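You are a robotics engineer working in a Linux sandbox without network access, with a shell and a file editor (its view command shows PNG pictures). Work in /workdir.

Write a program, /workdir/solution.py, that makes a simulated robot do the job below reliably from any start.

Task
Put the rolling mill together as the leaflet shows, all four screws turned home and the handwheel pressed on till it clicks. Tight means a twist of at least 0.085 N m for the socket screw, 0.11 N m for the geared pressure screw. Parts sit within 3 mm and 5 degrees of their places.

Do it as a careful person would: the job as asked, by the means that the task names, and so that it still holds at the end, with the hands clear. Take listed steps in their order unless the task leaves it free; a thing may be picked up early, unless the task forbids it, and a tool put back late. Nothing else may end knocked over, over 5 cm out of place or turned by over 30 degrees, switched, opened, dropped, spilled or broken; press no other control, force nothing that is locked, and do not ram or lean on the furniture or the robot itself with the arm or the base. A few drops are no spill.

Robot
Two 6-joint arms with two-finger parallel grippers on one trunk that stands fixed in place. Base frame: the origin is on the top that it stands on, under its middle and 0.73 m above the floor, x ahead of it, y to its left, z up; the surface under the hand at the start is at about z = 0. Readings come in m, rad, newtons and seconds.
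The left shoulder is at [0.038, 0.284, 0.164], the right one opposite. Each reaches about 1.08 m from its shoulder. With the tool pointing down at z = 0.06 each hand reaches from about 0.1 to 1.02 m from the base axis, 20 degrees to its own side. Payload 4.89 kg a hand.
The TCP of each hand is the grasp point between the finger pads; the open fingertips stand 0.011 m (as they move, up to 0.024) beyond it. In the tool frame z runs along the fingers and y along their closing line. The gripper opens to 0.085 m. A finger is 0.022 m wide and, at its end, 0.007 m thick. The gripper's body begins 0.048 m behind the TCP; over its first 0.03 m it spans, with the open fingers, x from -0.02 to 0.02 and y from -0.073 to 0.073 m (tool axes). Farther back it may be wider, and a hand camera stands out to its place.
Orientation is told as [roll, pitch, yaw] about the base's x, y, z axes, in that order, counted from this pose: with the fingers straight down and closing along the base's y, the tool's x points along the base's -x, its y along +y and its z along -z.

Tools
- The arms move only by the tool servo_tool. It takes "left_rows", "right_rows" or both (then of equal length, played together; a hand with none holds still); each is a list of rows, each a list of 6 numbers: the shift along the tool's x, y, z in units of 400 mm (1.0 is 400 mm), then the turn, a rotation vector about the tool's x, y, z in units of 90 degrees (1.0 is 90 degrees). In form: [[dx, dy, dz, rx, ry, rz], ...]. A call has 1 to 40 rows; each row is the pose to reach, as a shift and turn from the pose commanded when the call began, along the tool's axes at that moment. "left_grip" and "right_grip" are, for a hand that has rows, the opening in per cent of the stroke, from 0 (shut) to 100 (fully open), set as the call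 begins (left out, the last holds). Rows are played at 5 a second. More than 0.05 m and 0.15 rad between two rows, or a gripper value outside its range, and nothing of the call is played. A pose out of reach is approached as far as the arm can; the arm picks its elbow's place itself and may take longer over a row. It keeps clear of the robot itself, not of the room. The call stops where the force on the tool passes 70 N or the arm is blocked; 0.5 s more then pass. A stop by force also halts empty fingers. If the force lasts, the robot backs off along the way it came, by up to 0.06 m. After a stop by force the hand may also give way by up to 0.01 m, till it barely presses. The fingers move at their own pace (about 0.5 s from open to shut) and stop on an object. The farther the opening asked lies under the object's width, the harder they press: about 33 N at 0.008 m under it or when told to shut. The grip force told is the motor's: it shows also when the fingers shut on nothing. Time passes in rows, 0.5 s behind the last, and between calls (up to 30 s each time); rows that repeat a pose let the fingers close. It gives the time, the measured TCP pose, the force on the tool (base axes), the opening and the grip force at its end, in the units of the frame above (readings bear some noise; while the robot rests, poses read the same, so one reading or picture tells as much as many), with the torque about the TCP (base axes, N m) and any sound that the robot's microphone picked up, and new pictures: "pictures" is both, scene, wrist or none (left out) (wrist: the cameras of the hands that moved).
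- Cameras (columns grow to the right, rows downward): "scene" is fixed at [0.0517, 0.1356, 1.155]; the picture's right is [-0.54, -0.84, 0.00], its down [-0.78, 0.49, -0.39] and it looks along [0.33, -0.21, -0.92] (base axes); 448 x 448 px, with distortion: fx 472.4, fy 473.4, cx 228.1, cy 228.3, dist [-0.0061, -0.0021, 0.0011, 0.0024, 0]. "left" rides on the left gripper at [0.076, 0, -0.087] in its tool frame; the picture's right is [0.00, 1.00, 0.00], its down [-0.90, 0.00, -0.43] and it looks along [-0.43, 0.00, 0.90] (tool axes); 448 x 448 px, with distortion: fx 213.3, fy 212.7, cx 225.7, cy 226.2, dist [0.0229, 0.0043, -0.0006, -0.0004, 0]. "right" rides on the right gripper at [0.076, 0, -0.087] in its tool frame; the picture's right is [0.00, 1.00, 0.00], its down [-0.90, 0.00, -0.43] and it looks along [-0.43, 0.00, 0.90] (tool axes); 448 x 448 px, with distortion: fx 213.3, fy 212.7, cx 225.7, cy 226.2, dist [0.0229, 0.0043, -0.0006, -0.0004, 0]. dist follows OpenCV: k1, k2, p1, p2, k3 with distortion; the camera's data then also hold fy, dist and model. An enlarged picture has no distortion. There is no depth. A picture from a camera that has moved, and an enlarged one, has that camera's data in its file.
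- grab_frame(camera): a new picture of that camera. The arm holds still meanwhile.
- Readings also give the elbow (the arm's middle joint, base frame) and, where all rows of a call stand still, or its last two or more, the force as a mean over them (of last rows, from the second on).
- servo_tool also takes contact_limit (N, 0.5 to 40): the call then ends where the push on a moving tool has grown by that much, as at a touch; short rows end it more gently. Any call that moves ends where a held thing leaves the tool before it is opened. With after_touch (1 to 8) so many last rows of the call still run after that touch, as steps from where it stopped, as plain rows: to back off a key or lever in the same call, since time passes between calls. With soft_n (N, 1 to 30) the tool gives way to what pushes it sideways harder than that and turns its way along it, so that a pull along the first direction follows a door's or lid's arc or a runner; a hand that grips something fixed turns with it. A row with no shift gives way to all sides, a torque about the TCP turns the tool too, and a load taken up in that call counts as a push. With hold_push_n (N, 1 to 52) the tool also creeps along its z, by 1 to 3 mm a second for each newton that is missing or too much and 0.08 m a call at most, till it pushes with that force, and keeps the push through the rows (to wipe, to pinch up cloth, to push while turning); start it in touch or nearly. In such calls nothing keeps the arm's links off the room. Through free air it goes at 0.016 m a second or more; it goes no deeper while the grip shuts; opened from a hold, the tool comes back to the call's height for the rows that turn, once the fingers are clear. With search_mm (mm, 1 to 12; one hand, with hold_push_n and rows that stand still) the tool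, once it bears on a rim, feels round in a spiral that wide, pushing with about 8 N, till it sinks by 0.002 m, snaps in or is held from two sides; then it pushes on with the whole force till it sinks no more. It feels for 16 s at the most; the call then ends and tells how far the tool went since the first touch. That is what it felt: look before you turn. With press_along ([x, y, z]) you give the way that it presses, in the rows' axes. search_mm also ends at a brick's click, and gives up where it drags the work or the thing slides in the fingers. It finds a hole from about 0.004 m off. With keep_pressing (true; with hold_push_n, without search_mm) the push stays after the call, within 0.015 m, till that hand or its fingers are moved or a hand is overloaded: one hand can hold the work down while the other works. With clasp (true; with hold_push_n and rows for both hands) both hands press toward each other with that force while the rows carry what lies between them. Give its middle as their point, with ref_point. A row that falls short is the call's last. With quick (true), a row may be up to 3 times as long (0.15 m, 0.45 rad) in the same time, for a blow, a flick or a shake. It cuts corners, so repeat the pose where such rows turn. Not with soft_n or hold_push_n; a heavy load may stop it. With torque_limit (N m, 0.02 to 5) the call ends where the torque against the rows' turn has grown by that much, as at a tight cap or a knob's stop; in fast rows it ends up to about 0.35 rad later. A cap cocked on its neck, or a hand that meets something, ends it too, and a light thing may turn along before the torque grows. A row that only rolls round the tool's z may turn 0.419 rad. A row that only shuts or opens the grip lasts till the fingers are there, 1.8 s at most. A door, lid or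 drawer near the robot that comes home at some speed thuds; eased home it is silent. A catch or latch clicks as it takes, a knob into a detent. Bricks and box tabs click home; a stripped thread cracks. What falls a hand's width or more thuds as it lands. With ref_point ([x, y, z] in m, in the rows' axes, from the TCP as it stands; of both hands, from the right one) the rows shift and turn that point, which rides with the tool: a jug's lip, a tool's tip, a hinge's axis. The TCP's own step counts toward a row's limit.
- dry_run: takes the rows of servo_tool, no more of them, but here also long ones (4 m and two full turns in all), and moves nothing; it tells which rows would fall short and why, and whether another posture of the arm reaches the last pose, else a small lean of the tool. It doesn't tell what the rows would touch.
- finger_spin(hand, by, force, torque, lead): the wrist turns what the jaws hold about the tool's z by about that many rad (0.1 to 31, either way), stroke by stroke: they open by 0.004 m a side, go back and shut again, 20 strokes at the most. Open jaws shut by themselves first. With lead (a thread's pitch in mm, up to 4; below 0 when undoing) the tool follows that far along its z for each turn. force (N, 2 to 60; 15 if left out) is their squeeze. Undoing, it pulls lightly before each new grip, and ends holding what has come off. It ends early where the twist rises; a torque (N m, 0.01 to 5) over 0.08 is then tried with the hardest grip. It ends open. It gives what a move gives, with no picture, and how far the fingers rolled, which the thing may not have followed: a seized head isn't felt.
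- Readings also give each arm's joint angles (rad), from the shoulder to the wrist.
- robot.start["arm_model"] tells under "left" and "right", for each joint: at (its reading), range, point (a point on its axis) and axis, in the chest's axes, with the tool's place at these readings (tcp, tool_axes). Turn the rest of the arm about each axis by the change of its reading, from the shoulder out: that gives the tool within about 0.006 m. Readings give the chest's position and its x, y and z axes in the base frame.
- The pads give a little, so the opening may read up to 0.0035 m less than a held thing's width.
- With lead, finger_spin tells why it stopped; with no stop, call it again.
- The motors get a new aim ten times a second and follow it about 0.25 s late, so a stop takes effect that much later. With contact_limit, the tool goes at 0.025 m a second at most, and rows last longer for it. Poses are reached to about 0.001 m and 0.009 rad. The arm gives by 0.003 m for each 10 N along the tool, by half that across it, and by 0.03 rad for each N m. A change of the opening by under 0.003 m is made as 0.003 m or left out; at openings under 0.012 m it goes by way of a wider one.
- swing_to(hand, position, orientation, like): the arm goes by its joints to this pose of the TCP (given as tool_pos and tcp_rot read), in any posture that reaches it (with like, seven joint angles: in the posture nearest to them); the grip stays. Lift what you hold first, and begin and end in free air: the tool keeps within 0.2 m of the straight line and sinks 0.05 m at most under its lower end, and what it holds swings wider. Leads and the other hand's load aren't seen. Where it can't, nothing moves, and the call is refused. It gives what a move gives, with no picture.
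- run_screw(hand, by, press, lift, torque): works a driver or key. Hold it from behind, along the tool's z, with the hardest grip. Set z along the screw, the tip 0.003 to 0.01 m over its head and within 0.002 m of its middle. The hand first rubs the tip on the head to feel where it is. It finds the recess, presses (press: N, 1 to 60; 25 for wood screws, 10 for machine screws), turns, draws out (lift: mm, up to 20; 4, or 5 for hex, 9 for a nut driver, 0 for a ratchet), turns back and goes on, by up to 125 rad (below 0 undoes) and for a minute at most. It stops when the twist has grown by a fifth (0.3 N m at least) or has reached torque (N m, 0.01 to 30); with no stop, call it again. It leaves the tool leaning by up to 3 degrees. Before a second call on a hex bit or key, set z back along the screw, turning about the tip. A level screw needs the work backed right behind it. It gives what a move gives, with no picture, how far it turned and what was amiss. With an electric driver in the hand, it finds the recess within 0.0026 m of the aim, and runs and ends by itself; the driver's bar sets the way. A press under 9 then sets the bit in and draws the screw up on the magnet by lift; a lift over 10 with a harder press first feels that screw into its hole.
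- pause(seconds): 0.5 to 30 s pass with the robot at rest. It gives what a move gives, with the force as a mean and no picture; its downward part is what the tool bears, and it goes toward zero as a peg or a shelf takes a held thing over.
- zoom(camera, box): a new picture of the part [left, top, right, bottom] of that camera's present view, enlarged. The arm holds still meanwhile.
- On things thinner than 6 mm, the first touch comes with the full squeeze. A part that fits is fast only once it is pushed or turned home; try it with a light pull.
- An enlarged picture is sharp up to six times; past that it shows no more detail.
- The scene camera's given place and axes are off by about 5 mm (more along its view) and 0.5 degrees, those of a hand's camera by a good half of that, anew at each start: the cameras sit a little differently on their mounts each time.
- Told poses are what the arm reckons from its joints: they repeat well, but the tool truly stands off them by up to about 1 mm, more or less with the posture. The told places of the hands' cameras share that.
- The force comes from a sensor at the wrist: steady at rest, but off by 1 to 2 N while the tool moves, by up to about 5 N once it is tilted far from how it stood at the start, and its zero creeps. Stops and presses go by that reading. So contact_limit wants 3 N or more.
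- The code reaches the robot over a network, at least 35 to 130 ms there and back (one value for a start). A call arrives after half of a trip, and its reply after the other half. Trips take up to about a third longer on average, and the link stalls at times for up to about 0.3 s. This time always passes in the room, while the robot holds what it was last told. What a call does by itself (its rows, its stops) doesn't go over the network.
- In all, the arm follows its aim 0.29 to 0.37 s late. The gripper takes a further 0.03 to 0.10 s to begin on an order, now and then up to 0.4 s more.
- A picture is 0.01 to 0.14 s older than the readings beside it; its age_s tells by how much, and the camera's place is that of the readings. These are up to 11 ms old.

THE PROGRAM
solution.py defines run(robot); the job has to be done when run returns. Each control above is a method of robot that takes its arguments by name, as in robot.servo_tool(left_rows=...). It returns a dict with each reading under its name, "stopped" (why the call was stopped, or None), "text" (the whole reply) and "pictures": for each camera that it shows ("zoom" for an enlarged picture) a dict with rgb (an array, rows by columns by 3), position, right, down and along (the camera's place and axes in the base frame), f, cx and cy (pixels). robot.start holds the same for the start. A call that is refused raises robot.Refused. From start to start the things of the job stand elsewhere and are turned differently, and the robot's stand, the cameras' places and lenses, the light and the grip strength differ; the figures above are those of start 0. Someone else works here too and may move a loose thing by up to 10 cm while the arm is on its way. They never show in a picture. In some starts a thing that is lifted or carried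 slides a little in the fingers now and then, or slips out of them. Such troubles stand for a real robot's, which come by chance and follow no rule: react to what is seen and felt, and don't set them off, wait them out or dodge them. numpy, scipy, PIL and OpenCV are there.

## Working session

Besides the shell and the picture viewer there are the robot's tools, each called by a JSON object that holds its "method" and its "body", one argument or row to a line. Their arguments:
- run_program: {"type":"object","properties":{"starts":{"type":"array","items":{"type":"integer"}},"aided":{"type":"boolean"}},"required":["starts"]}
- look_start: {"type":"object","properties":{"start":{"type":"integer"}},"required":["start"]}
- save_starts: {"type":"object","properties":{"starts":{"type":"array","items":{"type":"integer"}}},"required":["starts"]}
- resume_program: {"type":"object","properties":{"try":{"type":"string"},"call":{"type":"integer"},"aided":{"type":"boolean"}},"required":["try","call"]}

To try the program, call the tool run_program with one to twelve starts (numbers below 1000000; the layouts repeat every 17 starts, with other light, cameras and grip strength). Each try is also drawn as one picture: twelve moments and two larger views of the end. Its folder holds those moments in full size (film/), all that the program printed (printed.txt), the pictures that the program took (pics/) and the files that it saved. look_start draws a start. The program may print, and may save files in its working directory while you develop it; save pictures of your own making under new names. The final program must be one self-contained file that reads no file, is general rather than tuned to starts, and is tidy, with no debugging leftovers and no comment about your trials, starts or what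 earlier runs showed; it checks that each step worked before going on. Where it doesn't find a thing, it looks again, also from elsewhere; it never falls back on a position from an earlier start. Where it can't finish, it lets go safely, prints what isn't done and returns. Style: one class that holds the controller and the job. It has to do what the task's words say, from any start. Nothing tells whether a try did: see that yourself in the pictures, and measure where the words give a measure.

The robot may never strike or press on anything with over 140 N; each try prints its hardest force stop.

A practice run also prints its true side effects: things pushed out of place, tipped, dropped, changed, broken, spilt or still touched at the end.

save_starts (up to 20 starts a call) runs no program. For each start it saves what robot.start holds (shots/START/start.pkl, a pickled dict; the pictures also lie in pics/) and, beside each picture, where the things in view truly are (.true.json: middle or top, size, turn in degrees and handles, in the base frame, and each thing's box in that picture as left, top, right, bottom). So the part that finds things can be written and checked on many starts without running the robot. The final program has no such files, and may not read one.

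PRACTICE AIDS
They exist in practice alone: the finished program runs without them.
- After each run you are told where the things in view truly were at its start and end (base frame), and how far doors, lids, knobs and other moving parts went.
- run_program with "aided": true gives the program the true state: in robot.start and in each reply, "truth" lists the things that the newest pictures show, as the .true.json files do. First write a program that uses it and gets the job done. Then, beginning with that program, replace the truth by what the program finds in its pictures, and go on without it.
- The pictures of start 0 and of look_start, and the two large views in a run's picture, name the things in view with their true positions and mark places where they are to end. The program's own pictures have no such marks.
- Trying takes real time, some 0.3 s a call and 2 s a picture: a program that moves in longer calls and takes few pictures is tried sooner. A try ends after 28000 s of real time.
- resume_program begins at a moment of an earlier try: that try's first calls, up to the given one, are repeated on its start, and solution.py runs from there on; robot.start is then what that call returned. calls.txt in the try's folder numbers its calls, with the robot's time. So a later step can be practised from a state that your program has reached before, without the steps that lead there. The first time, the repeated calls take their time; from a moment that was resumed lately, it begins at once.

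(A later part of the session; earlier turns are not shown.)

```bash
cd /workdir && cat src/10_geom.py src/15_pictures.py
```

```text
import collections
import contextlib
import functools
import itertools
from types import SimpleNamespace as Record

import cv2
import numpy as np
from scipy.spatial.distance import cdist
from scipy.spatial.transform import Rotation

MM = 0.001
PI = np.pi
inv = np.linalg.inv
norm = np.linalg.norm


# ---------------------------------------------------------------- poses

def shift(x=0.0, y=0.0, z=0.0):
    pose = np.eye(4)
    pose[:3, 3] = x, y, z
    return pose


def twist(six):
    """Pose from a shift and a rotation vector."""
    pose = shift(*six[:3])
    pose[:3, :3] = cv2.Rodrigues(np.array(six[3:], float))[0]
    return pose


def untwist(pose):
    return np.r_[pose[:3, 3], Rotation.from_matrix(pose[:3, :3]).as_rotvec()]


def turn(axis, angle):
    six = np.zeros(6)
    six[3 + "xyz".index(axis)] = angle
    return twist(six)


def apply(pose, points):
    return np.asarray(points, float) @ pose[:3, :3].T + pose[:3, 3]


def apart(a, b):
    """One number for how far two poses differ; a radian counts as 0.1 m."""
    cosine = (np.trace(a[:3, :3].T @ b[:3, :3]) - 1) / 2
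    return norm(a[:3, 3] - b[:3, 3]) + 0.1 * np.arccos(min(max(cosine, -1.0), 1.0))


def heading(pose):
    return np.arctan2(pose[1, 0], pose[0, 0])


def wrap(angle, period=2 * PI):
    return (angle + period / 2) % period - period / 2


DOWN = np.diag([-1.0, 1.0, -1.0, 1.0])


# ---------------------------------------------------------------- solids (sizes in mm)

def circle(radius, x=0.0, y=0.0, n=28):
    a = np.arange(n) * 2 * PI / n
    return np.c_[x + radius * np.cos(a), y + radius * np.sin(a)]


def cog(teeth, root, tip, root_width, tip_width):
    """Outline of a spur gear with one tooth on the x axis."""
    tooth = np.array([root - 0.5j * root_width, tip - 0.5j * tip_width,
                      tip + 0.5j * tip_width, root + 0.5j * root_width])
    points = np.concatenate([tooth * np.exp(2j * PI * k / teeth) for k in range(teeth)])
    return np.c_[points.real, points.imag]


def prism(outline, z0, z1, tone, pose=np.eye(4), holes=()):
    """A counter-clockwise outline drawn out along z."""
    loops = [np.array(outline, float) * MM] + [np.array(h, float)[::-1] * MM for h in holes]
    return Record(loops=loops, z0=z0 * MM, z1=z1 * MM, tone=tone, pose=pose, back=inv(pose),
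                  a=np.vstack(loops), b=np.vstack([np.roll(v, -1, 0) for v in loops]))


def box(x0, x1, y0, y1, z0, z1, tone, pose=np.eye(4), holes=()):
    x0, x1, y0, y1 = *sorted((x0, x1)), *sorted((y0, y1))
    return prism([(x0, y0), (x1, y0), (x1, y1), (x0, y1)], z0, z1, tone, pose, holes)


def rod(radius, z0, z1, tone, pose=np.eye(4), x=0.0, y=0.0, holes=()):
    return prism(circle(radius, x, y), z0, z1, tone, pose, holes)


def within(solid, xy):
    """Which of the points lie inside the solid's outline."""
    a, b = solid.a, solid.b
    x, y = xy[:, :1], xy[:, 1:2]
    straddles = (a[:, 1] > y) != (b[:, 1] > y)
    slope = (b[:, 0] - a[:, 0]) / (b[:, 1] - a[:, 1] + 1e-15)
    return (straddles & (x < a[:, 0] + (y - a[:, 1]) * slope)).sum(1) % 2 == 1


def hidden(solids, points, eye):
    """Which of the points have a solid between them and the eye."""
    blocked = np.zeros(len(points), bool)
    for solid in solids:
        p = apply(solid.back, points)
        ray = apply(solid.back, eye) - p
        low = np.r_[solid.a.min(0), solid.z0]
        high = np.r_[solid.a.max(0), solid.z1]
        ta, tb = (low - p) / (ray + 1e-15), (high - p) / (ray + 1e-15)
        t0, t1 = np.minimum(ta, tb).max(1).clip(0), np.maximum(ta, tb).min(1).clip(None, 1)
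        near = np.flatnonzero((t0 < t1) & ~blocked)
        if len(solid.a) > 4 and len(near):
            s = p[near, :2] + t0[near, None] * ray[near, :2]
            d = (t1 - t0)[near, None] * ray[near, :2]
            e = solid.b - solid.a
            wx, wy = solid.a[:, 0] - s[:, :1], solid.a[:, 1] - s[:, 1:]
            det = d[:, :1] * e[:, 1] - d[:, 1:] * e[:, 0] + 1e-18
            u, v = (wx * e[:, 1] - wy * e[:, 0]) / det, (wx * d[:, 1:] - wy * d[:, :1]) / det
            crosses = ((u >= 0) & (u <= 1) & (v >= 0) & (v <= 1)).any(1)
            near = near[crosses | within(solid, s + d / 2)]
        blocked[near] = True
    return blocked


def edges_of(solids):
    """Rows of start, end, the two faces' normals and whether the edge is sharp."""
    rows = []
    for solid in solids:
        for loop in solid.loops:
            n = len(loop)
            along = np.roll(loop, -1, 0) - loop
            side = np.c_[along[:, 1], -along[:, 0], np.zeros(n)] / norm(along, axis=1)[:, None]
            before, up = np.roll(side, 1, 0), np.tile([0.0, 0.0, 1.0], (n, 1))
            low, high = np.c_[loop, np.full(n, solid.z0)], np.c_[loop, np.full(n, solid.z1)]
            for a, b, n1, n2 in ((high, np.roll(high, -1, 0), side, up), (low, np.roll(low, -1, 0), side, -up),
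                                 (low, high, side, before)):
                axes = solid.pose[:3, :3].T
                rows.append(np.c_[apply(solid.pose, a), apply(solid.pose, b), n1 @ axes, n2 @ axes,
                                  (n1 * n2).sum(1) < 0.9])
    return np.vstack(rows)


def model(solids, spacing):
    """Solids with points spread along those of their edges that can show."""
    edges = edges_of(solids)
    length = norm(edges[:, 3:6] - edges[:, :3], axis=1)
    count = np.maximum(1, np.round(length / (spacing * MM))).astype(int)
    index = np.repeat(np.arange(len(edges)), count)
    part = np.concatenate([(np.arange(n) + 0.5) / n for n in count])
    e = edges[index]
    points = e[:, :3] + (e[:, 3:6] - e[:, :3]) * part[:, None]
    keep = np.ones(len(e), bool)
    for solid in solids:
        for out, back in ((e[:, 6:9], e[:, 9:12]), (e[:, 9:12], e[:, 6:9])):
            p = apply(solid.back, points + (out - back * 0.5 * e[:, 12:]) * 0.1 * MM)
            covered = (p[:, 2] > solid.z0) & (p[:, 2] < solid.z1) & within(solid, p[:, :2])
            p = apply(solid.back, points + (out + back) * 0.1 * MM)
            buried = (p[:, 2] > solid.z0) & (p[:, 2] < solid.z1) & within(solid, p[:, :2])
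            p = apply(solid.back, points + (out - back) * 0.1 * MM)
            flush = (p[:, 2] > solid.z0) & (p[:, 2] < solid.z1) & within(solid, p[:, :2])
            keep &= ~(buried | (covered & flush & (e[:, 12] > 0)))
    e, index = e[keep], index[keep]
    return Record(solids=solids, points=points[keep], along=(e[:, 3:6] - e[:, :3]) / length[index, None],
                  n1=e[:, 6:9], n2=e[:, 9:12], sharp=e[:, 12] > 0, index=index, part=part[keep],
                  size=np.minimum(length[index] / count[index] / (spacing * MM), 1.0))


# ---------------------------------------------------------------- distances

def body(solids, spacing):
    """Solids taken as boxes and cylinders, with points along their edges."""
    places, halves, rounds, points = [], [], [], []
    for solid in solids:
        low, high = np.r_[solid.a.min(0), solid.z0], np.r_[solid.a.max(0), solid.z1]
        half, place = (high - low) / 2, solid.pose @ shift(*(low + high) / 2)
        radii = norm(solid.loops[0] - (low + high)[:2] / 2, axis=1)
        is_round = len(radii) > 8 and radii.min() > 0.8 * radii.max()
        ticks = [np.linspace(-h, h, int(np.ceil(2 * h / (spacing * MM))) + 1) for h in half]
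        if is_round:
            ring = circle(half[0], n=max(3 * len(ticks[0]), 8))
            grid = np.c_[np.tile(ring, (len(ticks[2]), 1)), np.repeat(ticks[2], len(ring))]
        else:
            grid = np.vstack([list(itertools.product(*(t if k == axis else t[[0, -1]] for k, t in enumerate(ticks))))
                              for axis in range(3)])
        places.append(place)
        halves.append(half)
        rounds.append(is_round)
        points.append(apply(place, grid))
    return Record(places=np.array(places), halves=np.array(halves), rounds=np.array(rounds), points=np.vstack(points),
                  counts=np.array([len(p) for p in points]))


def gather(placed):
    """One body from pairs of a body and its pose."""
    return Record(places=np.vstack([pose @ b.places for b, pose in placed]),
                  points=np.vstack([apply(pose, b.points) for b, pose in placed]),
                  **{key: np.concatenate([getattr(b, key) for b, _ in placed]) for key in ("halves", "rounds", "counts")})


def distances(bulk, points, which=slice(None)):
    """Signed distance of each point (columns) from each of the body's solids (rows)."""
    places, halves, rounds = bulk.places[which], bulk.halves[which], bulk.rounds[which]
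    p = (points - places[:, None, :3, 3]) @ places[:, :3, :3]
    q = np.abs(p) - halves[:, None]
    q[rounds, :, 0] = np.hypot(p[rounds, :, 0], p[rounds, :, 1]) - halves[rounds, :1]
    q[rounds, :, 1] = -1.0
    return norm(q.clip(0), axis=2) + q.max(2).clip(None, 0)


def gap(a, b, enough):
    """The distance between two bodies, as far as it is under enough."""
    near = distances(b, a.places[:, :3, 3]) - norm(a.halves, axis=1) < enough
    if not near.any():
        return enough
    of_a, of_b = near.any(0), near.any(1)
    return min(enough, distances(b, a.points[np.repeat(of_a, a.counts)], of_b).min(),
               distances(a, b.points[np.repeat(of_b, b.counts)], of_a).min())


# ---------------------------------------------------------------- pictures

def picture(raw):
    told = shift(*raw["position"])
    axes = np.column_stack([raw["right"], raw["down"], raw["along"]])
    told[:3, :3] = Rotation.from_matrix(axes).as_matrix()
    rgb = np.ascontiguousarray(raw["rgb"])
    tones = cv2.GaussianBlur(np.log(rgb.astype(np.float32) + 25.0), (0, 0), 0.7)
    return Record(rgb=rgb, tones=tones, told=told, pose=told, f=raw["f"], centre=np.array([raw["cx"], raw["cy"]]),
                  covers=[], free=None)


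def project(pic, points, pose=None):
    p = apply(inv(pic.pose if pose is None else pose), points)
    return pic.centre + pic.f * p[..., :2] / np.maximum(p[..., 2:], 1e-3)


def sample(image, xy):
    flat = xy.reshape(-1, xy.shape[-2] if xy.ndim > 2 else 1, 2).astype(np.float32)
    values = cv2.remap(image, flat[..., 0], flat[..., 1], cv2.INTER_LINEAR, borderMode=cv2.BORDER_REPLICATE)
    return values.reshape(xy.shape[:-1] + image.shape[2:])


def showing(shape, pose, pic):
    """Indices of the model's edge points that the picture shows."""
    eye = apply(inv(pose), pic.pose[:3, 3])
    ray = eye - shape.points
    f1, f2 = (ray * shape.n1).sum(1) > 0, (ray * shape.n2).sum(1) > 0
    world = apply(pose, shape.points)
    xy = project(pic, world)
    inside = (xy > 3).all(1) & (xy < np.array(pic.rgb.shape[1::-1]) - 4).all(1) & (world[:, 2] > -3 * MM)
    seen = np.flatnonzero(np.where(shape.sharp, f1 | f2, f1 != f2) & inside)
    if pic.free is not None:
        seen = seen[pic.free[xy[seen, 1].astype(int), xy[seen, 0].astype(int)]]
    lifted = shape.points[seen] + (shape.n1 + shape.n2)[seen] * 0.06 * MM
    keep = ~hidden(shape.solids, lifted, eye)
    for solids, place in pic.covers:
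        keep &= ~hidden(solids, apply(inv(place) @ pose, lifted), apply(inv(place), pic.pose[:3, 3]))
    return seen[keep]


def edge_marks(shape, pose, pic, reach):
    """For each edge point in view, the picture's strongest edges across it, up to reach pixels off."""
    seen = showing(shape, pose, pic)
    if len(seen) < 4:
        return None
    world = apply(pose, shape.points[seen])
    xy = project(pic, world)
    along = project(pic, world + shape.along[seen] @ pose[:3, :3].T * MM) - xy
    length = norm(along, axis=1) + 1e-9
    along /= length[:, None]
    normal = along[:, ::-1] * [1, -1]
    steps = np.arange(-reach - 2, reach + 3)
    line = xy[:, None] + normal[:, None] * steps[:, None]
    ahead, mid, behind = (sample(pic.tones, line + along[:, None] * k) for k in (1.5, 0.0, -1.5))
    profile = (ahead + mid + behind) / 3
    across = norm(profile[:, 2:] - profile[:, :-2], axis=2) / 2
    strength = (across - norm(ahead - behind, axis=2)[:, 1:-1] / 3).clip(0)
    left, here, right = across[:, :-2], across[:, 1:-1], across[:, 2:]
    peaks = np.where((here >= left) & (here > right), strength[:, 1:-1], 0)
    offset = steps[2:-2] + ((left - right) / (2 * np.minimum(left - 2 * here + right, -1e-6))).clip(-0.5, 0.5)
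    best = np.argsort(-peaks, axis=1)[:, :4]
    peaks, offset = np.take_along_axis(peaks, best, 1), np.take_along_axis(offset, best, 1)
    return Record(pic=pic, seen=seen, xy=xy, normal=normal, offset=offset,
                  strength=peaks ** 2 / (peaks ** 2 + 0.04 ** 2) * (0.6 + 0.4 * np.tanh(peaks / 0.2)),
                  weight=shape.size[seen] * np.minimum(length / np.percentile(length, 75), 1.0))


def pull(marks, xy, spread):
    """How far each point is to move across its edge, and how much that counts."""
    gap = marks.offset - ((xy - marks.xy) * marks.normal).sum(1)[:, None]
    match = marks.strength * np.exp(-0.5 * (gap / spread) ** 2)
    total = match.sum(1)
    return (match * gap).sum(1) / (total + 1e-9), marks.weight * total / (total + 0.15)


def solve(marks, pixels, sigma, spreads, start=None):
    """Unknowns, known beforehand to within sigma, that lay pixels(unknowns) on the marked edges."""
    x = np.zeros(len(sigma)) if start is None else start.copy()
    here = pixels(x)
    slopes = [np.empty((len(m.xy), len(x))) for m in marks]
    for k, step in enumerate(np.eye(len(x)) * 1e-5):
        for slope, m, a, b in zip(slopes, marks, here, pixels(x + step)):
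            slope[:, k] = ((b - a) * m.normal).sum(1) / 1e-5
    slope = np.vstack(slopes)
    for spread in spreads:
        gap, weight = map(np.concatenate, zip(*(pull(m, xy, spread) for m, xy in zip(marks, pixels(x)))))
        weight = weight / (8 * max(spread, 1.0) ** 2)
        x += np.linalg.solve(slope.T @ (slope * weight[:, None]) + np.diag(sigma ** -2.0),
                             slope.T @ (gap * weight) - x * sigma ** -2.0)
    return x


def borne_out(shape, pose, pics):
    """How much of the model's edges the pictures bear out, and how much of them is in view."""
    got = total = 0.0
    for marks in filter(None, (edge_marks(shape, pose, pic, 3) for pic in pics)):
        got += marks.weight @ (marks.strength * np.exp(-0.5 * (marks.offset / 1.3) ** 2)).max(1)
        total += marks.weight.sum()
    return got, total


def agreement(shape, pose, pics):
    got, total = borne_out(shape, pose, pics)
    return got / (total + 10.0)


def fit(shape, pose, pics, sigma, reaches=(12, 6, 3), axes=np.eye(3)):
    """Pose that lays the model on the pictures; sigma bounds its shift and turn along the given axes."""
    sigma = np.array(sigma, float)
    free = sigma > 0
    pivot = shift(*apply(pose, shape.points.mean(0)))
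    pivot[:3, :3] = axes
    rest = inv(pivot) @ pose

    def posed(x):
        six = np.zeros(6)
        six[free] = x
        return pivot @ twist(six) @ rest

    x = np.zeros(free.sum())
    for reach in reaches:
        marks = list(filter(None, (edge_marks(shape, posed(x), pic, reach) for pic in pics)))
        if not marks:
            break
        x = solve(marks, lambda v: [project(m.pic, apply(posed(v), shape.points[m.seen])) for m in marks],
                  sigma[free], np.geomspace(reach / 1.7, max(reach / 4, 0.9), 6), x)
    return posed(x)
```

```bash
cd /workdir && cat src/20_arm.py src/30_parts.py
```

```text
# ---------------------------------------------------------------- the arms

HANDS = ("left", "right")
MIRROR = {"left": np.eye(4), "right": np.diag([1.0, -1.0, 1.0, 1.0])}
SHOULDER = np.array([0.06, 0.42, 0.164])
UPPER_ARM, FOREARM, WRIST_OFFSET, WRIST, HAND = 0.425, 0.392, 0.134, 0.1, 0.242
JOINT_LOW = np.array([-2.967, -1.658, 0.035, -1.152, -2.967, -3.054])
JOINT_HIGH = np.array([2.967, 1.955, 2.862, 4.765, 2.967, 3.054])
ARM_RADIUS = 0.047
ROW_UNITS = np.array([0.4] * 3 + [PI / 2] * 3)
RESOLUTION = np.array([0.0006] * 3 + [0.005] * 3)
CAMERA = np.array([0.076, 0.0, -0.087])
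UP = np.array([0.0, 0.0, 1.0])


def cross(a, b):
    return np.array([a[1] * b[2] - a[2] * b[1], a[2] * b[0] - a[0] * b[2], a[0] * b[1] - a[1] * b[0]])


def joints(hand, tool, margin=0.0):
    """Joint angles for a tool pose with the elbow up, or None where there are none."""
    tool = MIRROR[hand] @ tool @ MIRROR[hand]
    x, z = tool[:3, 0], tool[:3, 2]
    wrist = tool[:3, 3] - HAND * z - SHOULDER
    radius = np.hypot(wrist[0], wrist[1])
    if radius < WRIST_OFFSET + 0.03:
        return None
    pan = -np.arctan2(wrist[1], wrist[0]) - np.arcsin(WRIST_OFFSET / radius)
    out, side = np.array([np.cos(pan), -np.sin(pan), 0.0]), np.array([np.sin(pan), np.cos(pan), 0.0])
    link = cross(z, side)
    if norm(link) < 0.25:
        return None
    link /= norm(link)
    far, high = (wrist - WRIST * link) @ out, wrist[2] - WRIST * link[2]
    bend = (far ** 2 + high ** 2 - UPPER_ARM ** 2 - FOREARM ** 2) / (2 * UPPER_ARM * FOREARM)
    if abs(bend) > 1:
        return None
    elbow = np.arccos(bend)
    lift = np.arctan2(far, high) - np.arctan2(FOREARM * np.sin(elbow), UPPER_ARM + FOREARM * bend)
    pitch = (lift + elbow + PI / 2 - np.arctan2(link @ out, link[2]) - JOINT_LOW[3]) % (2 * PI) + JOINT_LOW[3]
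    q = np.array([pan, lift, elbow, pitch, np.arccos(-z @ side), np.arctan2(cross(link, x) @ z, -link @ x)])
    slack = margin * np.array([1, 1, 2, 1, 1, 1])
    return q if (q > JOINT_LOW + slack).all() and (q < JOINT_HIGH - margin).all() else None


def posture(hand, q):
    """The tool's pose at these joint angles, and points down the middle of the forearm and wrist."""
    out, side = np.array([np.cos(q[0]), -np.sin(q[0]), 0.0]), np.array([np.sin(q[0]), np.cos(q[0]), 0.0])
    upper, fore, link = (np.sin(a) * out + np.cos(a) * UP for a in (q[1], q[1] + q[2], q[1] + q[2] - q[3] + PI / 2))
    z = np.sin(q[4]) * cross(side, link) - np.cos(q[4]) * side
    x = np.sin(q[5]) * cross(z, link) - np.cos(q[5]) * link
    elbow = SHOULDER + UPPER_ARM * upper
    first = elbow + FOREARM * fore
    second = first - WRIST_OFFSET * side
    third = second + WRIST * link
    tool = shift(*third + HAND * z)
    tool[:3, :3] = np.column_stack([x, cross(z, x), z])
    spine = np.vstack([np.linspace(elbow, first, 13), np.linspace(first + 0.02 * side, second, 6),
                       np.linspace(second - 0.02 * link, third, 5), np.linspace(third - 0.02 * z, third + 0.1 * z, 5)])
    return MIRROR[hand] @ tool @ MIRROR[hand], apply(MIRROR[hand], spine)


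def limbs(hand, q):
    """Balls that fill the whole arm and its hand."""
    tool, spine = posture(hand, q)
    shoulder, inward = apply(MIRROR[hand], [SHOULDER, -0.138 * np.array([np.sin(q[0]), np.cos(q[0]), 0.0])])
    upper = np.vstack([np.linspace(shoulder, shoulder + 1.15 * inward, 4), np.linspace(shoulder, spine[0], 11) + inward,
                       np.linspace(spine[0] + 1.1 * inward, spine[0], 4)])
    palm = apply(tool, [(0, 0, -0.1), (0, 0.035, -0.05), (0, -0.035, -0.05), (0.06, 0, -0.1), (0, 0, -0.02)])
    return Record(spine=spine, centres=np.vstack([upper, spine, palm]),
                  radii=np.r_[np.full(len(upper), 0.06), np.full(len(spine) + len(palm), 0.045)])


def between(a, b):
    """The room between two sets of balls."""
    return (cdist(a.centres, b.centres) - a.radii[:, None] - b.radii).min()


def own_room(hand, balls, points):
    """How much nearer the wrist and these points of the gripper may come to their own arm."""
    off, foot = cdist(balls.centres, points).min(1), points[points[:, 2] < 0.12, :2] - (MIRROR[hand][:3, :3] @ SHOULDER)[:2]
    return min(off[:4].min() - 0.085, off[4:15].min() - 0.072, off[19:32].min() - 0.058,
               cdist(balls.centres[:4], balls.spine[13:]).min() - 0.145, norm(foot, axis=1).min(initial=1.0) - 0.09)


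def upper_arm(hand, tool):
    """The base, the shoulder and the upper arm, which may stand in the camera's way: pairs of solids and their pose."""
    q, side = joints(hand, tool), MIRROR[hand][1, 1]
    base = shift(*SHOULDER * [1, side, 1])
    placed = [([rod(76, -164, -145, "black"), rod(62, -145, 75, "black")], base)]
    if q is not None:
        link = [rod(62, 0, 215, "black", turn("x", side * PI / 2)), rod(56, 0, 480, "black", y=-side * 138)]
        placed.append((link, base @ turn("z", -side * q[0]) @ turn("y", q[1])))
    return placed


def fingertip(width):
    """How far the fingertips stand beyond the TCP at this opening (both in mm)."""
    return 24 - 13 * ((width / 2 - 4) / 38.5) ** 2


def jaws(width, grow=0.0):
    """The palm and the fingers at this opening."""
    half, tip = width / 2, fingertip(width)
    span = max(62, half + 31)
    extents = [(-20, 20, -span, span, -95, -48)]
    for s in (1, -1):
        extents += [(-11, 11, *sorted((s * half, s * (half + 7.5))), tip - 6, tip),
                    (-11, 11, *sorted((s * half, s * (half + 13.5))), tip - 38, tip - 6),
                    (-19, 19, *sorted((s * half, s * (half + 30))), tip - 55, tip - 38),
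                    (-20, 20, *sorted((s * 13, s * (half + 31))), -48, min(tip - 50, -30))]
    return [box(*np.add(e, [-grow, grow] * 3), "black") for e in extents]


@functools.cache
def gripper(width):
    """The whole hand with its camera, for telling distances."""
    return body(jaws(width) + [box(-30, 30, -40, 40, -100, -78, "black"), rod(40, -150, -95, "black"),
                               box(-59, -30, -18, 18, -120, -78, "black"), box(30, 62, -18, 18, -125, -98, "black"),
                               box(60, 100, -18, 18, -118, -79, "black")], 7)


def spaced(poses, metres, radians):
    """Evenly spread poses along a dense path, no further apart than given; the first is left out."""
    steps = np.array([untwist(inv(a) @ b) for a, b in zip(poses, poses[1:])])
    run = np.r_[0, np.cumsum(np.maximum(norm(steps[:, :3], axis=1) / metres, norm(steps[:, 3:], axis=1) / radians))]
    marks = np.interp(np.linspace(0, run[-1], int(run[-1]) + 2)[1:], run, np.arange(len(poses)))
    index = np.minimum(marks.astype(int), len(steps) - 1)
    return [poses[i] @ twist(steps[i] * (m - i)) for i, m in zip(index, marks)]


def sweep(hand, start, goal):
    """The tool's path when all joints turn evenly, or None."""
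    a, b = joints(hand, start), joints(hand, goal)
    if a is None or b is None:
        return None
    return [posture(hand, q)[0] for q in np.linspace(a, b, 3 + int(8 * np.abs(b - a).max()))]


def viewpoint(target, distance, yaw, tilt):
    """Tool pose whose camera sees the target, clear of the fingers, from that far and that much off the vertical."""
    tool = turn("z", yaw) @ turn("y", 0.1 - tilt) @ DOWN
    tool[:3, 3] = target - tool[:3, :3] @ (CAMERA + distance * np.array([-np.sin(0.1), 0.0, np.cos(0.1)]))
    return tool


def upright(x, y, z, yaw=0.0):
    return shift(x, y, z) @ turn("z", yaw) @ DOWN


# ---------------------------------------------------------------- the mill and what stands around it (mm)

X, Y, Z = np.eye(3)
SIDE_ON = turn("x", PI / 2)
ALONG_Y = turn("x", -PI / 2)


def at(x, y, z):
    return shift(x * MM, y * MM, z * MM)


def spins(axis, count):
    return [turn(axis, 2 * PI * k / count) for k in range(count)]


def grips(centre, across, toward, width, depths, leans, mounts=False, cost=0.0, asides=(0,)):
    """Grasps that close along across, the fingertips a depth past centre, leaned (degrees) about the closing line."""
    found = []
    for lean, (rank, depth), aside, sign in itertools.product(leans, enumerate(depths), asides, (1, -1)):
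        z = apply(twist([0, 0, 0, *across * np.radians(lean)]), toward)
        pose = at(*centre + z * (depth - fingertip(width)) + aside * cross(across, z))
        pose[:3, :3] = np.column_stack([cross(sign * across, z), sign * across, z])
        found.append(Record(pose=pose, width=width, mounts=mounts,
                            cost=cost + 0.4 * rank + abs(aside) / 10 + mounts * abs(lean) / 30))
    return found


def kind(name, solids, spacing=2.0, grasps=(), symmetries=(np.eye(4),), rests=(np.eye(4),), usual=1, axis=None, thread=None,
         proud=0.0, **more):
    bulk = body(solids, 6)
    low, high = bulk.points.min(0), bulk.points.max(0)
    rests = [shift(z=-apply(rest, np.vstack([edges_of(solids)[:, :3]]))[:, 2].min()) @ rest for rest in rests]
    grasps = sorted(grasps, key=lambda grasp: grasp.cost)
    largest = sorted(solids, key=lambda s: -np.ptp(s.a, axis=0).prod() * (s.z1 - s.z0))
    tones = list(dict.fromkeys(s.tone for s in largest if s.tone not in ("mixed", "air")))
    main = largest[0].pose @ shift(*(largest[0].a.min(0) + largest[0].a.max(0)) / 2, (largest[0].z0 + largest[0].z1) / 2)
    pivot = shift(*main[:3, 3])
    flips = [pivot @ turn(axis, PI) @ inv(pivot) for axis in "xyz"]
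    return Record(name=name, flips=flips, solids=solids, shape=model(solids, spacing), bulk=bulk, centre=(low + high) / 2,
                  radius=norm(bulk.points - (low + high) / 2, axis=1).max(), grasps=grasps, symmetries=symmetries,
                  rests=rests, usual=usual, axis=axis, thread=thread, proud=proud, tones=tones, **more)


ALL_ROUND = range(-180, 180, 15)
OFF_CENTRE = (0, -7, 7)
UPSIDE_DOWN = turn("y", PI)
ON_SIX_SIDES = [np.eye(4), turn("y", PI / 2), turn("x", PI / 2), UPSIDE_DOWN]


def slider(name, height, top, bottom, tone, hold, **more):
    """One of the flanged blocks that slide between the posts; its grooves run along y."""
    arc = circle(7.4, n=16)[:9]

    def outline(half):
        return [(-half, 0), *(arc[::-1] if bottom else []), (half, 0),
                (half, height), *(arc * [1, -1] + [0, height] if top else []), (-half, height)]

    solids = [prism(outline(13), -9.6, 9.6, tone, SIDE_ON), prism(outline(17), 9.6, 15.5, tone, SIDE_ON),
              prism(outline(17), -15.5, -9.6, tone, SIDE_ON)]
    middle = Z * height / 2
    grasps = grips(Z * height, Y, -Z, 31, [hold], [0], True) + grips(middle, Y, -Z, 31, [4, 0, -4], ALL_ROUND)
    grasps += grips(middle + 10 * Y, X, -Z, 34, [4, 0, -4], ALL_ROUND, cost=1.0)
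    flips = [np.eye(4)] + [at(0, 0, height) @ turn("x", PI)] * (top and bottom)
    return kind(name, solids, 1.5, grasps, [s @ f for s in spins("z", 2) for f in flips],
                ON_SIX_SIDES[:3 if top and bottom else 4], **more)


def roller(name, stub, **more):
    solids = [rod(18, -30, 30, "steel", ALONG_Y), rod(7, -66, 65, "steel", ALONG_Y),
              rod(19.5, 65, 77, "black", ALONG_Y)] + [rod(6, -87, -66, "steel", ALONG_Y)] * stub
    grasps = grips(0 * Z, X, -Z, 36, [10, 7], [0], True) + grips(0 * Z, X, -Z, 36, [7], [-45, -30, -15, 15, 30, 45])
    return kind(name, solids, 2.5, grasps, spins("y", 24), axis="y", **more)


def guard():
    solids = [prism([(27, -13), (27, 13), (-27, 13), (-27, -13), (-24.3, -13), (-24.3, 10.3), (24.3, 10.3),
                     (24.3, -13)], 0, 115.3, "red"), box(-27, 27, -13, 13, 115.3, 118, "red")]
    grasps = grips(118 * Z, X, -Z, 54, [22], [0], True) + grips(118 * Z, X, -Z, 54, [12], [0], True, 0.8)
    for height in (104, 80, 14):
        grasps += grips(height * Z + 3 * Y, X, -Z, 54, [6, 2], ALL_ROUND, cost=abs(height - 100) / 60)
    for x, height in itertools.product((-20, 20), (109, 12)):
        grasps += grips(x * X + height * Z, Y, -Z, 26, [9], ALL_ROUND, cost=0.7)
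    rests = [np.eye(4)] + [turn(axis, angle) for axis in "xy" for angle in (PI / 2, -PI / 2)] + [UPSIDE_DOWN]
    return kind("guard", solids, 3.0, grasps, rests=rests, entry=113, free=126, drop=0)


def bridge():
    solids = [box(-16, 16, -38, 38, 0, 12, "blue"), rod(8, 12, 24, "steel"), rod(4, 24, 40, "steel")]
    for y in (-47, 47):
        holes = [circle(3.4, -25, y, 16), circle(4.2, 0, y, 16), circle(3.4, 25, y, 16)]
        solids.append(box(-36, 36, y - 9, y + 9, 0, 12, "blue", holes=holes))
    grasps = grips(6 * Z, X, -Z, 32, [4, 2], [0], True) + grips(6 * Z, X, -Z, 32, [-1, -3], [-45, -30, -15, 15, 30, 45])
    grasps += grips(19 * Z, Y, -Z, 16, [5, 2], range(-60, 61, 15), cost=0.7)
    grasps += grips(19 * Z, X, -Z, 16, [5], [-30, 0, 30], cost=0.7)
    for x in (-27, 27):
        grasps += grips(x * X + 47 * Y + 6 * Z, Y, -Z, 18, [6, 3], ALL_ROUND, cost=1.5, asides=OFF_CENTRE)
    rests = [np.eye(4), turn("y", PI / 2), turn("y", np.radians(139)), turn("x", np.radians(152)), turn("x", PI / 2)]
    return kind("bridge", solids, 2.0, grasps, spins("z", 2), rests, entry=9, free=9, drop=0)


def socket_screw():
    solids = [rod(3, 0.8, 20, "dark"), rod(5, 20, 26, "dark"), rod(2.3, 0, 0.8, "dark")]
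    grasps = []
    for lean in (30, 45, 60, 75):
        slant = np.radians(lean)
        edge = np.array([np.cos(slant), 0, -np.sin(slant)])
        corner = 3.4 / (np.cos(slant) - 0.1 * np.sin(slant))
        grasps += grips(19.5 * Z + (11 - min(corner, 20)) * edge, Y, -Z, 10, [0], [lean], True)
    for (along, width, deepest, cost), lean in itertools.product(
            [(23, 10, 4.1, 0.0), (16, 10, 3.4, 0.5), (30, 10, 4.8, 0.5), (7, 6, 2.5, 1.0), (0, 6, 1.8, 1.5)], (0, 15, -15, 30, -30)):
        grasps += grips(along * Z, Y, -X, width, [deepest, deepest - 1.5, deepest - 3][:width // 3], [lean - 6], cost=cost + abs(lean) / 20)
    for aside, (swivel, slant) in itertools.product(range(-10, 11, 2), [(0, -0.4), (0, 0.25)]
                                                    + [(s, -0.1) for s in np.radians(range(-30, 31, 10))]):
        x, y, z = (turn("y", slant) @ turn("x", swivel))[:3, :3].T
        if abs(aside + 13 * y[2]) < 11.5 and abs(aside - 13 * y[2]) < 12:
            grasps += grips(13 * Z + aside * y, z, -x, 26, [3.1, 2], [0], cost=1 + abs(aside) / 10 + abs(swivel) + 3 * abs(slant + 0.1))
    grasps += grips(6 * Z, Y, Z, 6, [2], [-45, 45], cost=2.0, asides=OFF_CENTRE)
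    return kind("socket screw", solids, 0.8, grasps, spins("z", 24), [turn("y", np.radians(-84)), UPSIDE_DOWN], 1, "z",
                entry=20, free=20, drop=8, proud=5.2, thread=Record(pitch=1.0, width=10, tips=21.3, twist=0.095, beyond=0.3))


def geared_screw():
    solids = [rod(4, 0, 30, "steel"), prism(cog(20, 21.6, 24.6, 4, 2), 30, 40, "brass"), rod(8, 40, 42, "brass")]
    grasps = grips(35 * Z, Y, -Z, 45, [5], [0, -15, 15, -30, 30, -45, 45, -60, 60], True)
    grasps += grips(35 * Z, Y, -Z, 45, [3], range(-180, 180, 30), cost=1.0, asides=OFF_CENTRE)
    grasps += grips(12 * Z, Y, Z, 8, [4], [-75, -60, -45, 45, 60, 75], cost=0.5, asides=OFF_CENTRE)
    rests = [np.eye(4), turn("y", np.radians(57)), turn("y", PI / 2), UPSIDE_DOWN]
    return kind("geared screw", solids, 1.5, grasps, spins("z", 24), rests, 2, "z",
                entry=17, free=17, drop=0, proud=8.0, thread=Record(pitch=1.25, width=45, tips=32, twist=0.16, beyond=0.0))


def tee():
    solids = [prism(cog(20, 21.6, 24.6, 4, 2), 0, 10, "steel", turn("z", 0.095)), rod(8.5, 10, 42, "steel"),
              rod(3.5, -35, 35, "steel", at(0, 0, 35) @ ALONG_Y)]
    grasps = grips(30 * Z, X, -Z, 17, [10], [0, -15, 15, -30, 30], True) + grips(30 * Z, X, -Z, 17, [6], [-45, 45, -60, 60])
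    for angle in np.radians([-50, -25, 25, 50]):
        across = np.array([np.cos(angle), np.sin(angle), 0])
        grasps += grips(5 * Z, across, -Z, 45, [3], [0], cost=1.0) + grips(5 * Z, across, -Z, 45, [-2], [-30, -15, 15, 30], cost=1.5)
    grasps += grips(5 * Z, Y, -Z, 45, [4, 2], ALL_ROUND, cost=1.0, asides=OFF_CENTRE)
    grasps += grips(35 * Z, Y, -Z, 70, [6], range(-75, 76, 15), cost=1.5, asides=OFF_CENTRE)
    rests = [np.eye(4), turn("y", np.radians(114)), UPSIDE_DOWN]
    return kind("tee", solids, 1.5, grasps, spins("z", 2), rests, entry=16, free=16, drop=0)


def wheel():
    solids = [prism(circle(47, n=48), -6, 6, "black", ALONG_Y, [circle(37, n=48)]),
              rod(12, -6, 14, "black", ALONG_Y, holes=[circle(6, n=16)])]
    grasps = grips(42 * Z, Y, -Z, 12, [10], [0, -30, 30, -45, 45, -60, 60, -75, 75], True)
    for side, lean in itertools.product((Y, -Y), (-1, 1)):
        grasps += grips(42 * X, X, side, 10, [3.5], [45 * lean], True, 2.0, [7.5 * lean])
    rests = [np.eye(4), SIDE_ON, ALONG_Y]
    return kind("wheel", solids, 2.5, grasps, spins("y", 24), rests, axis="y", entry=21, free=21, drop=4, proud=4.0)


def frame():
    solids = [box(-55, 55, -70, 100, 0, 10, "blue"), box(-30, 30, -38.3, 38.3, 10, 33, "blue"),
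              box(-33.3, 33.3, 85, 90, 10, 14, "blue")]
    for s in (-1, 1):
        solids += [box(-35.7, 35.7, s * 38.3, s * 55.7, 10, 47.5, "blue"), box(s * 28.3, s * 33.3, 55.7, 85, 10, 14, "blue"),
                   box(s * 13.7, s * 35.7, s * 38.3, s * 55.7, 47.5, 127, "blue"), rod(3, 127, 135, "steel", x=s * 25, y=s * 47),
                   box(-s * 13.7, -s * 35.7, s * 38.3, s * 55.7, 47.5, 127, "blue", holes=[circle(3, -s * 25, s * 47, 16)])]
    return kind("frame", solids, 2.5)


def bridged_frame():
    lifted = [Record(**vars(s) | dict(pose=at(0, 0, 127) @ s.pose, back=s.back @ at(0, 0, -127))) for s in bridge().solids]
    return kind("bridged frame", frame().solids + lifted, 2.0)


def roller_rest():
    solids = [box(-66, 66, -99, 91, 0, 6, "wood")]
    for y in (-47, 47):
        solids += [box(-55, 55, y - 5, y + 5, 6, 24, "wood")]
        solids += [box(x - 4, x + 4, y - 5, y + 5, 24, 32, "wood") for x in (-48, -24, 24, 48)]
    return kind("rest", solids, 4.0)


def board():
    solids = [box(-232, 54, -186, 77, 0, 6, "wood"), box(-105, -83, -75.5, 49.5, 6, 27, "wood"),
              box(-218, -192, -168.5, -82.5, 6, 18, "wood"), box(-208, -168, 37, 43, 6, 13, "wood"),
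              box(-208, -168, -23, -17, 6, 13, "wood"), box(-17, 13, -156, -126, 6, 47, "wood"),
              box(-30, 30, -13, -7, 6, 24, "wood"), box(-30, 30, 7, 13, 6, 24, "wood"),
              box(-10, 6, -169, -113, 108, 124, "yellow"), rod(3, 47, 108, "mixed", x=-2, y=-141)]
    return kind("board", solids, 5.0)


def leaflet():
    sheet = kind("leaflet", [box(0, 4, -211, 211, 0, 303, "mixed", turn("y", 0.51))], 10.0)
    sheet.bulk = body([box(0, 130, -211, 211, 0, 303, "mixed", turn("y", 0.51))], 10)
    return sheet


def clutter(length, breadth):
    """Room to keep clear of around a thing that has no part in the job."""
    return kind("clutter", [box(-length / 2, length / 2, -breadth / 2, breadth / 2, 0, 32, "mixed"),
                            box(-length / 4, length / 4, -breadth / 4, breadth / 4, 32, 105, "air")], 20.0)


KINDS = {k.name: k for k in (
    slider("bearing", 18, True, False, "bronze", 10, entry=79.5, free=89, drop=20),
    slider("saddle", 37, True, True, "white", 12, entry=61.5, free=71, drop=0),
    slider("block", 18, False, True, "black", 8, entry=24.5, free=34, drop=14),
    roller("long roller", True, entry=18, free=91, drop=0), roller("short roller", False, entry=18, free=54, drop=0),
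    guard(), bridge(), socket_screw(), geared_screw(), tee(), wheel(),
    frame(), bridged_frame(), roller_rest(), board(), leaflet())}

LEAFLET_ORDER = [
    ("bearing", at(0, 47, 47.5)), ("bearing", at(0, -47, 47.5)), ("long roller", at(0, 0, 65.5)),
    ("saddle", at(0, 47, 65.5)), ("saddle", at(0, -47, 65.5)), ("short roller", at(0, 0, 102.5)),
    ("block", at(0, 47, 102.5)), ("block", at(0, -47, 102.5)), ("guard", at(0, 71, 10)), ("bridge", at(0, 0, 127)),
    ("socket screw", at(-25, 47, 119)), ("socket screw", at(25, -47, 119)),
    ("geared screw", at(0, 47, 122)), ("geared screw", at(0, -47, 122)),
    ("tee", at(0, 0, 151)), ("wheel", at(0, -80, 65.5))]

NEEDED = collections.Counter(name for name, _ in LEAFLET_ORDER)

TRUNK = body([rod(55, 0, 100, "black"), box(-45, 45, -100, 100, 100, 170, "black"), rod(35, 170, 900, "black")]
             + [rod(radius, 0, top, "black", x=60, y=y) for y in (-420, 420) for radius, top in ((77, 20), (64, 245))], 20)


def middle(thing):
    return apply(thing.pose, thing.kind.centre)


def levelled(part_kind, pose):
    """A round part's pose, turned about its axis so that one of the other axes lies level."""
    up = pose[2, :3]
    if part_kind.axis is None or abs(up["xyz".index(part_kind.axis)]) > 0.999:
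        return pose
    return pose @ (turn("z", np.arctan2(up[1], up[0])) if part_kind.axis == "z" else turn("y", np.arctan2(up[0], up[2])))


def phases(part_kind):
    """Turns that are worth trying when a gear's teeth are to be laid on a picture."""
    steps = {"geared screw": (0, 1, 2), "tee": (0, -3, -2, -1, 1, 2, 3)}.get(part_kind.name, (0,))
    return [turn("z", k * PI / 30) for k in steps]


def settled(part_kind, pose, support):
    """The pose laid exactly in one of the thing's rests at this height, if it nearly is so; else None."""
    for rest, symmetry in itertools.product(part_kind.rests, part_kind.symmetries):
        now = levelled(part_kind, pose) @ symmetry
        lean = cross(now[:3, :3] @ rest[2, :3], Z)
        if norm(lean) < 0.03 + 1.2 * MM / part_kind.radius and now[2, :3] @ rest[2, :3] > 0:
            pivot = shift(*apply(pose, part_kind.centre))
            flat = pivot @ twist([0, 0, 0, *lean]) @ inv(pivot)
            height = (flat @ now)[2, 3] - rest[2, 3] - support
            if abs(height) < 3 * MM:
                return shift(z=-height) @ flat @ pose
    return None


def holds_at(rest, symmetries, grasps):
    """By grasp, the cheapest way to hold a thing in this rest, or so many mm over it as the fingers need to clear the table."""
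    holds = {}
    for (k, grasp), symmetry in itertools.product(enumerate(grasps), symmetries):
        tool = rest @ symmetry @ grasp.pose
        if tool[2, 2] < -0.4:
            lift = max(0.0, 1 - apply(tool, gripper(grasp.width).points)[:, 2].min() / MM)
            cost = grasp.cost + 3 * (1 + tool[2, 2]) + (lift > 0) + lift / 3
            if lift < 8 and (k not in holds or cost < holds[k].cost):
                holds[k] = Record(cost=cost, lift=lift, grasp=grasp)
    return holds


@functools.cache
def stations(name):
    """A kind's rests with the ways to set it down in them, sorted by the regrasps needed to mount it from there."""
    part_kind, found, level = KINDS[name], [], 0
    grasps = [grasp for grasp in part_kind.grasps if grasp.mounts or fits_round(part_kind, grasp)]
    waiting = [(rest, holds_at(rest, part_kind.symmetries, grasps)) for rest in part_kind.rests]
    reached = {k for k, grasp in enumerate(grasps) if grasp.mounts}
    while near := [(rest, holds) for rest, holds in waiting if any(holds[k].lift == 0 for k in reached & set(holds))]:
        found += [Record(level=level, rest=rest, holds=sorted(holds.values(), key=lambda h: h.cost)) for rest, holds in near]
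        waiting = [(rest, holds) for rest, holds in waiting if not any(rest is other for other, _ in near)]
        reached, level = reached.union(*(holds for _, holds in near)), level + 1
    return found


def fits_round(part_kind, grasp):
    """Whether the open fingers and the palm keep clear of the thing itself."""
    return gap(gather([(gripper(min(grasp.width + 8, 85)), grasp.pose)]), part_kind.bulk, MM) > 0
```

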